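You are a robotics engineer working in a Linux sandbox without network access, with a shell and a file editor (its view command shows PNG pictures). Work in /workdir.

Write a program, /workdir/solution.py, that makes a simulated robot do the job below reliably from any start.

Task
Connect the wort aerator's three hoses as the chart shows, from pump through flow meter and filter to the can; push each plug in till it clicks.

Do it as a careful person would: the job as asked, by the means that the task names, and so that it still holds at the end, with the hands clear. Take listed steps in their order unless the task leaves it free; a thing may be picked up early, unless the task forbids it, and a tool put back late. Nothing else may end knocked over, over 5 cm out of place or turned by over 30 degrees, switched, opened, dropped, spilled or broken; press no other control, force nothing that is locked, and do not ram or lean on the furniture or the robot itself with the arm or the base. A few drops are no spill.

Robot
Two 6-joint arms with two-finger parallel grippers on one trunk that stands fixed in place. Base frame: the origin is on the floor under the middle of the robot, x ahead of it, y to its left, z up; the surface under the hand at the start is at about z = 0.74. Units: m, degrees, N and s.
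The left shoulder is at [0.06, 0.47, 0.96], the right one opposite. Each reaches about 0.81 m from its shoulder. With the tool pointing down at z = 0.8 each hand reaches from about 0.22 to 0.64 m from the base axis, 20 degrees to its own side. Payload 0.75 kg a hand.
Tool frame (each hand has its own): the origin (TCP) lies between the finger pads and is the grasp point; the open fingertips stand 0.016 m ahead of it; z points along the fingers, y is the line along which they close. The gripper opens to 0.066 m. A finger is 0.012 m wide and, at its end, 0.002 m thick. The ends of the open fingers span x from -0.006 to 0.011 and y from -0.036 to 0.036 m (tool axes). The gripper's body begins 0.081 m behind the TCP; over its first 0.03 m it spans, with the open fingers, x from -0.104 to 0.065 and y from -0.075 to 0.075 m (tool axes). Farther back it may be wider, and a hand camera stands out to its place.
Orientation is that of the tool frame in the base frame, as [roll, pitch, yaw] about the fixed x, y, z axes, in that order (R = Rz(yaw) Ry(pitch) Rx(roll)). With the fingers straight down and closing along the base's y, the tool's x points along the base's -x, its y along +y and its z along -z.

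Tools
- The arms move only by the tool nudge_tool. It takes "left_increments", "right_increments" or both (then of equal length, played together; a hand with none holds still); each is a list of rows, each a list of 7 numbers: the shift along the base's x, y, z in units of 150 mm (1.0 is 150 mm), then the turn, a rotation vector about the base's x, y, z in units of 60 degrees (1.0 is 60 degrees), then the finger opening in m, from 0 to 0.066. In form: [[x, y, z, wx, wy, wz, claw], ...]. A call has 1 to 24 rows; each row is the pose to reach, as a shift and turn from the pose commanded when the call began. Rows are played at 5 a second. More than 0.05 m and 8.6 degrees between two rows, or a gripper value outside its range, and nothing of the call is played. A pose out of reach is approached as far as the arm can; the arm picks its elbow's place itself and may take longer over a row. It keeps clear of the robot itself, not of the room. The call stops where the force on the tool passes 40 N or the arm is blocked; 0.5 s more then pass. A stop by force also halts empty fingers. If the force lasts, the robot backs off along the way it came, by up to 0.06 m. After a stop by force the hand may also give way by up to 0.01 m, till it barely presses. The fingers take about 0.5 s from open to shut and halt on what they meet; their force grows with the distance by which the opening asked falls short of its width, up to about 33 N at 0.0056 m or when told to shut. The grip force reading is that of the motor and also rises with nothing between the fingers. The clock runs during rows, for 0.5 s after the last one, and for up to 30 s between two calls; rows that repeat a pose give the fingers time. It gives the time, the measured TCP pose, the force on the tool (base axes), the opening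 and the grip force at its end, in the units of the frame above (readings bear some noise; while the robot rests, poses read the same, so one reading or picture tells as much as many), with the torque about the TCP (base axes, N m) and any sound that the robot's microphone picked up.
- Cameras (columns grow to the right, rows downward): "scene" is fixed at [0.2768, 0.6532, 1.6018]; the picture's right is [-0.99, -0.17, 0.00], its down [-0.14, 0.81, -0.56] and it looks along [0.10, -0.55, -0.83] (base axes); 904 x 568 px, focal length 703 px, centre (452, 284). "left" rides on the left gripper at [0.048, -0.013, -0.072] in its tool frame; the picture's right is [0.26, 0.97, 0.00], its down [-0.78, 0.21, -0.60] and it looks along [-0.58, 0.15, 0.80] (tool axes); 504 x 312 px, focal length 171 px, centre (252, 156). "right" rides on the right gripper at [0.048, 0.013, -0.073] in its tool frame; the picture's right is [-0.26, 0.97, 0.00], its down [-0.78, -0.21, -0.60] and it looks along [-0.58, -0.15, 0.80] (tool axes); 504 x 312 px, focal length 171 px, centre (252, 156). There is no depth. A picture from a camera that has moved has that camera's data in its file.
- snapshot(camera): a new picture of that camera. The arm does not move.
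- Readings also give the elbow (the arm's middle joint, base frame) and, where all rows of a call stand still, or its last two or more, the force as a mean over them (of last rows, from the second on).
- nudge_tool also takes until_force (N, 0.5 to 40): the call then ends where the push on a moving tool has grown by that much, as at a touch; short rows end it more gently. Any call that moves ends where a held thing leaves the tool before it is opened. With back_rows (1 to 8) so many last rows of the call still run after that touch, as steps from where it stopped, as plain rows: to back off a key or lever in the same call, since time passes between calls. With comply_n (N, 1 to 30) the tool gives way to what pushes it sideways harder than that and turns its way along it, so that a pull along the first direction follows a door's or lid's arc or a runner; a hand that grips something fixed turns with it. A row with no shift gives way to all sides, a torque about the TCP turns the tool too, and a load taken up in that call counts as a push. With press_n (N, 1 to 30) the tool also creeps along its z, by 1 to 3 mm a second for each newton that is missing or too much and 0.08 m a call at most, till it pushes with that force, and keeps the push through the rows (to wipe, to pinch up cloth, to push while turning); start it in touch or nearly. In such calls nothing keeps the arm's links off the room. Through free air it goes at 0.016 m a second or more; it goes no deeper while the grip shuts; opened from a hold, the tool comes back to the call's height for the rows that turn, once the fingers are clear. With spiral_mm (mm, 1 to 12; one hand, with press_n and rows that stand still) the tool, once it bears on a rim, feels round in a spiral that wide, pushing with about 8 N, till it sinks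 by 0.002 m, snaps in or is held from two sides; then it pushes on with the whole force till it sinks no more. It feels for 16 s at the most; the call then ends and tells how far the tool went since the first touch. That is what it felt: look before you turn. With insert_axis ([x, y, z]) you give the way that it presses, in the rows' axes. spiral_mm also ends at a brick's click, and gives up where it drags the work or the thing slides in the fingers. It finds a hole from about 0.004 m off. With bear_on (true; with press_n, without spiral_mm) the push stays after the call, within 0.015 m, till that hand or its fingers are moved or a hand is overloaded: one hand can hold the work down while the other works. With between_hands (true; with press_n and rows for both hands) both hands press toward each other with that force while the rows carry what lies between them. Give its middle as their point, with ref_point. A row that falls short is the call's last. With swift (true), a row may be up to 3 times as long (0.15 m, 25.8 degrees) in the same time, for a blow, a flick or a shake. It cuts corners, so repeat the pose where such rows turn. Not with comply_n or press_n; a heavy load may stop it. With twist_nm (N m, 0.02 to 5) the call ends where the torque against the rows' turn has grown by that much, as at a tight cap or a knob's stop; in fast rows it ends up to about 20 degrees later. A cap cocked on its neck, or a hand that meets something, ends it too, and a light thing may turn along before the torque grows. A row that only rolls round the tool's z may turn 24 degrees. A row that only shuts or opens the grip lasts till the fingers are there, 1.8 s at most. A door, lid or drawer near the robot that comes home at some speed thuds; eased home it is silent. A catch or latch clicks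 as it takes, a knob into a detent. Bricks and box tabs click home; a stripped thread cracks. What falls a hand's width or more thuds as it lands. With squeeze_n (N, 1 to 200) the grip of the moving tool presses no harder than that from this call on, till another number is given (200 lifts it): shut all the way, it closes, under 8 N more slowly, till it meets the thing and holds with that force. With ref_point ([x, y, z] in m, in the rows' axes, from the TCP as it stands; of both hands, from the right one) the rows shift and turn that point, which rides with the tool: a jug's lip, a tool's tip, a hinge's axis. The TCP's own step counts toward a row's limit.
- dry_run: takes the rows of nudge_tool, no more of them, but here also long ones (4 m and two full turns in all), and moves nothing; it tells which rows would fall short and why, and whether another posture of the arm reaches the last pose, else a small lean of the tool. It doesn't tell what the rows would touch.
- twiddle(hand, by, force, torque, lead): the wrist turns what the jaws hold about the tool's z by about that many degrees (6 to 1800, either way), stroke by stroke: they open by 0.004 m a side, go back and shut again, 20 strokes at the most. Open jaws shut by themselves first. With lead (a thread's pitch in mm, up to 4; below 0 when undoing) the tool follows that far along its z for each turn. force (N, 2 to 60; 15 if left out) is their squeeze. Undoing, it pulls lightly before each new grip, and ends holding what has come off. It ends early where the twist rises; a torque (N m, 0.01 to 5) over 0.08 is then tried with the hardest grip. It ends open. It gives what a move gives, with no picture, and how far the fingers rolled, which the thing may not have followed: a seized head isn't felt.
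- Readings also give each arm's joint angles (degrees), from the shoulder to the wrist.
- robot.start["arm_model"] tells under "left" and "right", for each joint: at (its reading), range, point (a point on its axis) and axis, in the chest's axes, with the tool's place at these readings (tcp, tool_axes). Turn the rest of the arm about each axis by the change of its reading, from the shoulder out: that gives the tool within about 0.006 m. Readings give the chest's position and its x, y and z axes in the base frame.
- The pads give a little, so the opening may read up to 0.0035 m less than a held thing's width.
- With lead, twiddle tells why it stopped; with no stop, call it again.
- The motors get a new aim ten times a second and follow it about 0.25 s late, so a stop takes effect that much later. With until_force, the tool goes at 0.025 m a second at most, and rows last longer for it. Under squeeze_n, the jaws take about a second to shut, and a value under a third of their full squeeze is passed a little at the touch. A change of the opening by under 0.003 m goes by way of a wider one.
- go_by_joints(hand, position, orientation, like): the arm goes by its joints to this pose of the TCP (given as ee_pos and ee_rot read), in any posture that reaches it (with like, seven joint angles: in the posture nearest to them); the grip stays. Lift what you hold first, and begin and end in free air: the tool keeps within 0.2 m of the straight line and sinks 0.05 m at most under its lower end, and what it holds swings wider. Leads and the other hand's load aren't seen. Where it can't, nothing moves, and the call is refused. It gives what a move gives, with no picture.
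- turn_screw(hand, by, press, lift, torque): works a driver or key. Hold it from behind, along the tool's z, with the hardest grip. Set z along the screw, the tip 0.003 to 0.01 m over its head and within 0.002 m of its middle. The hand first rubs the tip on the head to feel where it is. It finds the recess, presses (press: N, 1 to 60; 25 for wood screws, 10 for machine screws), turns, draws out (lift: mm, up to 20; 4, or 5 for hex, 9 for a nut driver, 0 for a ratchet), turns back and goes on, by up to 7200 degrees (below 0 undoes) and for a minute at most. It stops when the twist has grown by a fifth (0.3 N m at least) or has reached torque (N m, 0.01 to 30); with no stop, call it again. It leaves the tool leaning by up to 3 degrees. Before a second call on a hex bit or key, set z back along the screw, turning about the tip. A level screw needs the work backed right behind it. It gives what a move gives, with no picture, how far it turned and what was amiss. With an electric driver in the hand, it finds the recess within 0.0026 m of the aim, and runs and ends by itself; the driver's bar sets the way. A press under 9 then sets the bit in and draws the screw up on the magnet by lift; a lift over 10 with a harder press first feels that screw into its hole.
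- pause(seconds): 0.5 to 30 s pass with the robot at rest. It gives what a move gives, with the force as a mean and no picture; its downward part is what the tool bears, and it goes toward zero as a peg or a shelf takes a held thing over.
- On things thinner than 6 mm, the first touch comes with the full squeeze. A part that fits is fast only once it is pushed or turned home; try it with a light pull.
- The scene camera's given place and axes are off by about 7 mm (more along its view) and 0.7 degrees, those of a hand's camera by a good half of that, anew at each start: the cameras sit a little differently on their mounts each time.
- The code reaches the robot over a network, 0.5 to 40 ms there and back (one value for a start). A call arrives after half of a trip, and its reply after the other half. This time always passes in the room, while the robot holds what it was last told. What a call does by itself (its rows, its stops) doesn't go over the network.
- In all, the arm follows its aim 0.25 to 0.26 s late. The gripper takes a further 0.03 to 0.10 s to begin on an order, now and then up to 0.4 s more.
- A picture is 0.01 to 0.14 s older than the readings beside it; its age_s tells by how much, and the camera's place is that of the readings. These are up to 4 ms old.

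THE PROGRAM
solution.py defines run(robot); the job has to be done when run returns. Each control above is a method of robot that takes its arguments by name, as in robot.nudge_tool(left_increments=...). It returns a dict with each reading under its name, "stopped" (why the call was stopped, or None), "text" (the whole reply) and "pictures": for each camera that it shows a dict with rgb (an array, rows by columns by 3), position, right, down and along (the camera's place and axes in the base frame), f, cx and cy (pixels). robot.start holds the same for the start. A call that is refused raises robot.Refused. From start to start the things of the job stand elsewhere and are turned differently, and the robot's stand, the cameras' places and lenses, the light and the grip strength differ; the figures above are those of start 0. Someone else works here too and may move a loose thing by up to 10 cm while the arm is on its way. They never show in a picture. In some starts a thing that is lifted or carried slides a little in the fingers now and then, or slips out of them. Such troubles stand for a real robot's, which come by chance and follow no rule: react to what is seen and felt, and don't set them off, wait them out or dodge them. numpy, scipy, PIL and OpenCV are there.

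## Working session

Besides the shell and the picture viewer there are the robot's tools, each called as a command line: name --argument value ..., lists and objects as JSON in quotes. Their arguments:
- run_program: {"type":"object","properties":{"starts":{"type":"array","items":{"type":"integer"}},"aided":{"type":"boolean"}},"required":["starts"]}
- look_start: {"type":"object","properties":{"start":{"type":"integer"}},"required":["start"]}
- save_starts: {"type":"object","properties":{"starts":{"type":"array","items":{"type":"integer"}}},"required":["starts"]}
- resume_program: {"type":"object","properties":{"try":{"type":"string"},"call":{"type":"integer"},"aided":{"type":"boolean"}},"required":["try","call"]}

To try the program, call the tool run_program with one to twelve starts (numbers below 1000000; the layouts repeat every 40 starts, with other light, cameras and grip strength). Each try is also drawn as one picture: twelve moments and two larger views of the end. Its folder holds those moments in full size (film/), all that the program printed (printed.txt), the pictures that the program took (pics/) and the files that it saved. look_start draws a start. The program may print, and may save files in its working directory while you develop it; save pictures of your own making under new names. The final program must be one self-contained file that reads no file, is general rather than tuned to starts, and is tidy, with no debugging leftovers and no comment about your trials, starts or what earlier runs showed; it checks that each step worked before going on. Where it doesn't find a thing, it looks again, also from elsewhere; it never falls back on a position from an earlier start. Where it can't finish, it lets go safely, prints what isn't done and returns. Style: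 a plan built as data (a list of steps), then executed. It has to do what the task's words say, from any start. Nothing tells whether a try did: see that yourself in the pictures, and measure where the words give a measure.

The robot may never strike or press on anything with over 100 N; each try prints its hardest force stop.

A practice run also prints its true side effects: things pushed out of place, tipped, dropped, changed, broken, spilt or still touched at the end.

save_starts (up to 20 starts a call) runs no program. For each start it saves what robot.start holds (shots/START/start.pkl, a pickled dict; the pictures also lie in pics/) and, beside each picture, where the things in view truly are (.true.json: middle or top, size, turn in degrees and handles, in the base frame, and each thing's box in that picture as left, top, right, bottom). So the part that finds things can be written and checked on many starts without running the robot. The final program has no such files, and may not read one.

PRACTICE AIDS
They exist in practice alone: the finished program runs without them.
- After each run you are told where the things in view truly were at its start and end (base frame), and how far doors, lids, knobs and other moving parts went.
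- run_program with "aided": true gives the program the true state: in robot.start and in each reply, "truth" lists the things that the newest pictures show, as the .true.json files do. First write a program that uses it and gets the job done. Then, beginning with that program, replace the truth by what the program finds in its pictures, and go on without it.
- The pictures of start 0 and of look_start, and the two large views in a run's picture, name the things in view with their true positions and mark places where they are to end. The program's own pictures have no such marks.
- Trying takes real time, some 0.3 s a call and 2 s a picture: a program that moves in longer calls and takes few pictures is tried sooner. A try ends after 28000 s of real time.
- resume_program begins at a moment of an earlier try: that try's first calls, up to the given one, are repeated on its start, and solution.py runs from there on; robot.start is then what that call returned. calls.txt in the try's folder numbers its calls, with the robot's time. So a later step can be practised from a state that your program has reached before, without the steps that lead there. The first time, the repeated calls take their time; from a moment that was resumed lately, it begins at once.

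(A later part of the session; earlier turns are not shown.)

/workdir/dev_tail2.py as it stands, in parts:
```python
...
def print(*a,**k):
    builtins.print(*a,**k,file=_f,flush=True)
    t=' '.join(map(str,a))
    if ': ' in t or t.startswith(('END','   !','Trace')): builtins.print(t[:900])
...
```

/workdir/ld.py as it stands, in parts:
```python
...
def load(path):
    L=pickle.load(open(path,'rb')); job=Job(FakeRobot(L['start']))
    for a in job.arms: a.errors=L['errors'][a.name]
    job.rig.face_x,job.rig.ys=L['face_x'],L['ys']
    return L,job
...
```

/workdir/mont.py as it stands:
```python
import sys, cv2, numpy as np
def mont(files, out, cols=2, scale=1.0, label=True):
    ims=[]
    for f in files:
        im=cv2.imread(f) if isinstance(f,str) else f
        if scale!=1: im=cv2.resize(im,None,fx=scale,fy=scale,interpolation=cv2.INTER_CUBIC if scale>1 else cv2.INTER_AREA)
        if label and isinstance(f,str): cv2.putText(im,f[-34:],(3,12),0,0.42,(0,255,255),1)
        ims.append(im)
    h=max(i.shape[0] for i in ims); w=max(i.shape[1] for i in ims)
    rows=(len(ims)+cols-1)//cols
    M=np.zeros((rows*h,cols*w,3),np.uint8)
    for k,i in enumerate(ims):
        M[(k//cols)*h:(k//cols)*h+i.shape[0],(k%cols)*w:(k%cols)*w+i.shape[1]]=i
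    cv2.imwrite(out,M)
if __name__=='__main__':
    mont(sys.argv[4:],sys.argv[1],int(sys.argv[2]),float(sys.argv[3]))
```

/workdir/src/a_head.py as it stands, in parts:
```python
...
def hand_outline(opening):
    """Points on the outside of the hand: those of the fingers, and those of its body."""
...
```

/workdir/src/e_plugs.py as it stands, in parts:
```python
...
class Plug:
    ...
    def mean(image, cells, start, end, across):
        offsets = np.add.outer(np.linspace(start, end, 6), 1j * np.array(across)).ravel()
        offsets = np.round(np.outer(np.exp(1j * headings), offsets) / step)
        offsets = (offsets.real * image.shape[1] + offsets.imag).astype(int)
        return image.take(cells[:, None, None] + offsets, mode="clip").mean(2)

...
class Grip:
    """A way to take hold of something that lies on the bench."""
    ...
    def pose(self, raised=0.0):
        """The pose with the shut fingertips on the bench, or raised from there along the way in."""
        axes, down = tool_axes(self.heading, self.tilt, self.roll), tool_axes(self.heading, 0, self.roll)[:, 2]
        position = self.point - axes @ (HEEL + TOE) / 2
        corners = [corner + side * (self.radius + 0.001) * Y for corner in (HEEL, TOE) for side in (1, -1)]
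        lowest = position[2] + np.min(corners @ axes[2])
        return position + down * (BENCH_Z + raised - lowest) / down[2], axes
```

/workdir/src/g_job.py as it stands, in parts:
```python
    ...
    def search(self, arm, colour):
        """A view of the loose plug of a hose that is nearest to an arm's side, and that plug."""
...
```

```bash
cd /workdir && python - <<'E'
from ld import *
D=pickle.load(open('runs/023_start9/dry.pkl','rb'))
print(D[0][4][:700]); print(D[40][4][:500])
xs=np.arange(0.33,0.155,-0.01); R=[]
for y,h,t,r,txt,ease in D:
    m=re.search(r'rows? (\d+)',txt); k=int(m.group(1))-6 if m and 'fall short' in txt else None
    why=re.search(r'\(row \d+: ([^;)]*)',txt)
    if k is None: k=len(xs)
    if k>0 and min(ease[:k+1])>0: R.append((y,h,t,r,k,why and why.group(1)))
from collections import Counter
print(len(R),Counter(r[5] for r in R))
def score(xe,zt,y,h,t,r,k):
    P=Grip(None,np.array([0.33-0.01*k+0.005,y,0.748]),0.008,h,t,r,0.03).pose(); pts=P[0]+np.concatenate(hand_outline(0.03))@P[1].T
    b=np.stack([pts[:,0]-xe,pts[:,2]-zt],1); return (np.linalg.norm(np.maximum(b,0),axis=1)+np.minimum(b.max(1),0)).min()
B=[r for r in R if r[4]<len(xs) and 'body' in (r[5] or '')]
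res=[]
for xe in np.arange(0.08,0.2,0.01):
    for zt in np.arange(0.72,0.9,0.01):
        s=np.array([score(xe,zt,*r[:5]) for r in B]); res.append((s.std(),xe,zt,s.mean(),s.max(),s.min()))
print(np.array(sorted(res)[:5]))
_,xe,zt,*_=min(res)
print([(r[:4],round(0.33-0.01*r[4],2),round(1000*score(xe,zt,*r[:5]))) for r in B])
print([(r[:4],round(1000*score(xe,zt,*r[:5]))) for r in R if r not in B])
E
```

```text
right hand would fall short: row 12, 13, 14, 15, 16, 17, 18, 19, 20, 21, 22, 23 (row 12: the arm would meet the robot's body; short by 0.009 m and 0.0 degrees; no clear posture reaches the last pose from here)
right hand would fall short: row 4, 5, 6, 7, 8, 9, 10, 11, 12, 13, 14, 15, 16, 17, 18, 19, 20, 21, 22, 23 (row 4: joint 6 at its end (1 is at the shoulder); short by 0.005 m and 51.0 degrees; no clear posture reaches the last pose from here)
74 Counter({"the arm would meet the robot's body": 74})
[[ 0.0089  0.19    0.81   -0.003   0.0201 -0.0178]
 [ 0.0089  0.19    0.82   -0.0061  0.012  -0.0263]
 [ 0.009   0.18    0.81    0.0041  0.022  -0.0163]
 [ 0.0092  0.19    0.83   -0.0084  0.0069 -0.0279]
 [ 0.0092  0.18    0.8     0.0075  0.0301 -0.0078]]
[((-0.15, 30, 32, 0), 0.27, -17), ((-0.15, 30, 32, -24), 0.29, -15), ((-0.15, 30, 10, 0), 0.24, 3), ((-0.15, 30, 10, 24), 0.22, -7), ((-0.15, 30, 10, -24), 0.26, -8), ((-0.15, 30, -15, 0), 0.21, -3), ((-0.15, 30, -15, 24), 0.19, -11), ((-0.15, 30, -15, -24), 0.22, -4), ((-0.15, 0, 32, 0), 0.28, -11), ((-0.15, 0, 32, -24), 0.28, -18), ((-0.15, 0, 10, 0), 0.25, 7), ((-0.15, 0, 10, -24), 0.25, -7), ((-0.15, 0, -15, 0), 0.18, -13), ((-0.15, 0, -15, 24), 0.18, -13), ((-0.15, 0, -15, -24), 0.18, -13), ((-0.15, -30, 32, 0), 0.27, -17), ((-0.15, -30, 32, -24), 0.25, -16), ((-0.15, -30, 10, 0), 0.23, -7), ((-0.15, -30, 10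, -24), 0.22, -7), ((-0.15, -30, -15, 0), 0.21, -3), ((-0.15, -30, -15, 24), 0.22, -4), ((-0.15, -30, -15, -24), 0.19, -11), ((-0.15, -60, 32, 0), 0.27, 7), ((-0.15, -60, 32, -24), 0.23, -13), ((-0.15, -60, 10, 0), 0.25, 7), ((-0.15, -60, 10, -24), 0.22, 4), ((-0.15, -60, -15, 0), 0.23, 4), ((-0.15, -60, -15, -24), 0.2, -4), ((-0.15, -90, 32, 0), 0.25, 8), ((-0.15, -90, 32, -24), 0.21, 1), ((-0.15, -90, 10, 0), 0.24, 12), ((-0.15, -90, 10, -24), 0.21, 7), ((-0.15, -90, -15, 0), 0.25, 20), ((-0.15, -90, -15, -24), 0.21, 6), ((-0.15, -120, 32, -24), 0.2, -1), ((-0.15, -120, 10, -24), 0.21, 4), ((-0.15, -120, -15, -24), 0.22, 0), ((-0.38, 30, 10, 24), 0.22, -7), ((-0.38, 30, 10, -24), 0.26, -8), ((-0.38, 30, -15, 0), 0.21, -3), ((-0.38, 30, -15, 24), 0.19, -11), ((-0.38, 30, -15, -24), 0.22, -4), ((-0.38, 0, 32, -24), 0.28, -18), ((-0.38, 0, 10, -24), 0.25, -7), ((-0.38, 0, -15, 0), 0.18, -13), ((-0.38, 0, -15, 24), 0.19, -3), ((-0.38, 0, -15, -24), 0.18, -13), ((-0.38, -30, 32, 0), 0.27, -17), ((-0.38, -30, 32, -24), 0.25, -16), ((-0.38, -30, 10, 0), 0.23, -7), ((-0.38, -30, 10, -24), 0.22, -7), ((-0.38, -30, -15, 0), 0.21, -3), ((-0.38, -30, -15, 24), 0.22, -4), ((-0.38, -30, -15, -24), 0.19, -11), ((-0.38, -60, 32, 0), 0.27, 7), ((-0.38, -60, 32, -24), 0.23, -13), ((-0.38, -60, 10, 0), 0.25, 7), ((-0.38, -60, 10, -24), 0.22, 4), ((-0.38, -60, -15, 0), 0.23, 4), ((-0.38, -60, -15, 24), 0.26, 0), ((-0.38, -60, -15, -24), 0.2, -4), ((-0.38, -90, 32, 0), 0.25, 8), ((-0.38, -90, 32, -24), 0.21, 1), ((-0.38, -90, 10, 0), 0.24, 12), ((-0.38, -90, 10, -24), 0.21, 7), ((-0.38, -90, -15, 0), 0.25, 20), ((-0.38, -90, -15, -24), 0.21, 6), ((-0.38, -120, 32, -24), 0.2, -1), ((-0.38, -120, 10, 0), 0.23, -1), ((-0.38, -120, 10, -24), 0.21, 4), ((-0.38, -120, -15, -24), 0.22, 0), ((-0.38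, -150, 32, -24), 0.19, -8), ((-0.38, -150, 10, -24), 0.21, 5), ((-0.38, -150, -15, -24), 0.28, 7)]
[]
```

```bash
cd /workdir && cat > t12.py <<'E'
from ld import *
D=pickle.load(open('runs/023_start9/dry.pkl','rb'))
xs=np.arange(0.33,0.155,-0.01); P=[];K=[]
for y,h,t,r,txt,ease in D:
    m=re.search(r'rows? (\d+)',txt); k=int(m.group(1))-6 if m and 'fall short' in txt else len(xs)
    if k>0 and min(ease[:k+1])>0 and (h,t,r) not in K and (h,t,r)!=(-150,-15,-24): K.append((h,t,r)); P.append(Grip(None,np.array([0.33-0.01*k+0.005,y,0.748]),0.008,h,t,r,0.03).pose())
pos=np.array([p[0] for p in P]); ax=np.array([p[1] for p in P])
def dist(p,xe,zt):
    q=pos+ax@p; b=np.stack([q[:,0]-xe,q[:,2]-zt],1); return np.linalg.norm(np.maximum(b,0),axis=1)+np.minimum(b.max(1),0)
rng=np.random.default_rng(0)
for n in (1,2,3):
    best=[]
    for it in range(40):
        def f(v): return np.r_[np.min([dist(np.array([v[2+3*i],0,v[3+3*i]]),v[0],v[1])-v[4+3*i] for i in range(n)],0),0.02*(v[:2]-[0.15,0.78])]
        v0=np.r_[0.15,0.78,np.ravel([[rng.uniform(-.05,.05),rng.uniform(-.14,0),0.05] for _ in range(n)])]
        r=least_squares(f,v0); best.append((r.cost,list(r.x),abs(r.fun).max()))
    c,v,m=min(best); print(n,np.sqrt(2*c/len(P)),m,np.array(v))
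E
python t12.py
```

```text
1 0.0006369125793718088 0.0024609058749599905 [ 0.273   0.7656  0.0001 -0.0176  0.0091]
2 0.0005402226159088165 0.0021849605556591616 [ 0.2592  0.7727  0.0007 -0.0173  0.0018  0.0096 -0.0334  0.0096]
3 0.0005307406437834253 0.0019830320150433615 [ 0.2492  0.734  -0.0269 -0.1983  0.1939  0.1639 -0.1315  0.0498  0.0009 -0.017   0.0403]
```

```bash
cd /workdir && sed -i '/^def dist/,$d' t12.py && cat >> t12.py <<'E'
rng=np.random.default_rng(0)
for n in (1,2,3):
    best=[]
    for it in range(60):
        def f(v): return np.r_[np.min([(pos+ax@np.array([v[3*i],0,v[1+3*i]]))[:,0]-v[2+3*i] for i in range(n)],0)]
        v0=np.ravel([[rng.uniform(-.05,.05),rng.uniform(-.14,0),0.2] for _ in range(n)])
        r=least_squares(f,v0); best.append((r.cost,list(r.x),list(r.fun)))
    c,v,m=min(best); print(n,np.sqrt(2*c/len(P)),np.array(v),np.round(1000*np.array(m)).astype(int).tolist())
print(K)
E
python t12.py
```

```text
1 0.008438862007004968 [-0.016  -0.0821  0.2472] [-4, -3, -1, -2, -1, 5, 3, -3, 1, 1, 9, 9, -19, -19, -19, -4, -5, -11, -2, 5, -3, 3, 10, 2, 8, 12, 9, 10, 8, 5, -2, 7, 8, 3, 9, 1, -13, 9, -13, -2, -13]
2 0.008153474481310341 [-0.012  -0.048   0.2342 -0.0145 -0.0829  0.2456] [-4, -2, -1, -1, -1, 6, -2, -2, 1, 1, 9, 9, -19, -19, -19, -4, -5, -11, -1, 6, -2, -2, 10, 3, 9, 13, 10, 6, 9, 6, -1, 6, 9, 3, 3, 1, -10, 9, -10, -8, -10]
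3 0.007972059241555998 [-0.0172 -0.0842  0.2464 -0.0072 -0.0265  0.2219  0.0538 -0.101   0.1816] [-3, -2, 0, 0, 0, 7, -2, -1, -2, -2, 2, 2, -17, -17, -17, -3, -4, -10, 0, 7, -1, -2, 10, 4, 9, 14, 11, 6, 9, 7, -1, 9, 9, 5, 5, 2, -12, 10, -12, -6, -13]
[(30, 32, 0), (30, 32, -24), (30, 10, 0), (30, 10, 24), (30, 10, -24), (30, -15, 0), (30, -15, 24), (30, -15, -24), (0, 32, 0), (0, 32, -24), (0, 10, 0), (0, 10, -24), (0, -15, 0), (0, -15, 24), (0, -15, -24), (-30, 32, 0), (-30, 32, -24), (-30, 10, 0), (-30, 10, -24), (-30, -15, 0), (-30, -15, 24), (-30, -15, -24), (-60, 32, 0), (-60, 32, -24), (-60, 10, 0), (-60, 10, -24), (-60, -15, 0), (-60, -15, -24), (-90, 32, 0), (-90, 32, -24), (-90, 10, 0), (-90, 10, -24), (-90, -15, 0), (-90, -15, -24), (-120, 32, -24), (-120, 10, -24), (-120, -15, -24), (-60, -15, 24), (-120, 10, 0), (-150, 32, -24), (-150, 10, -24)]
```

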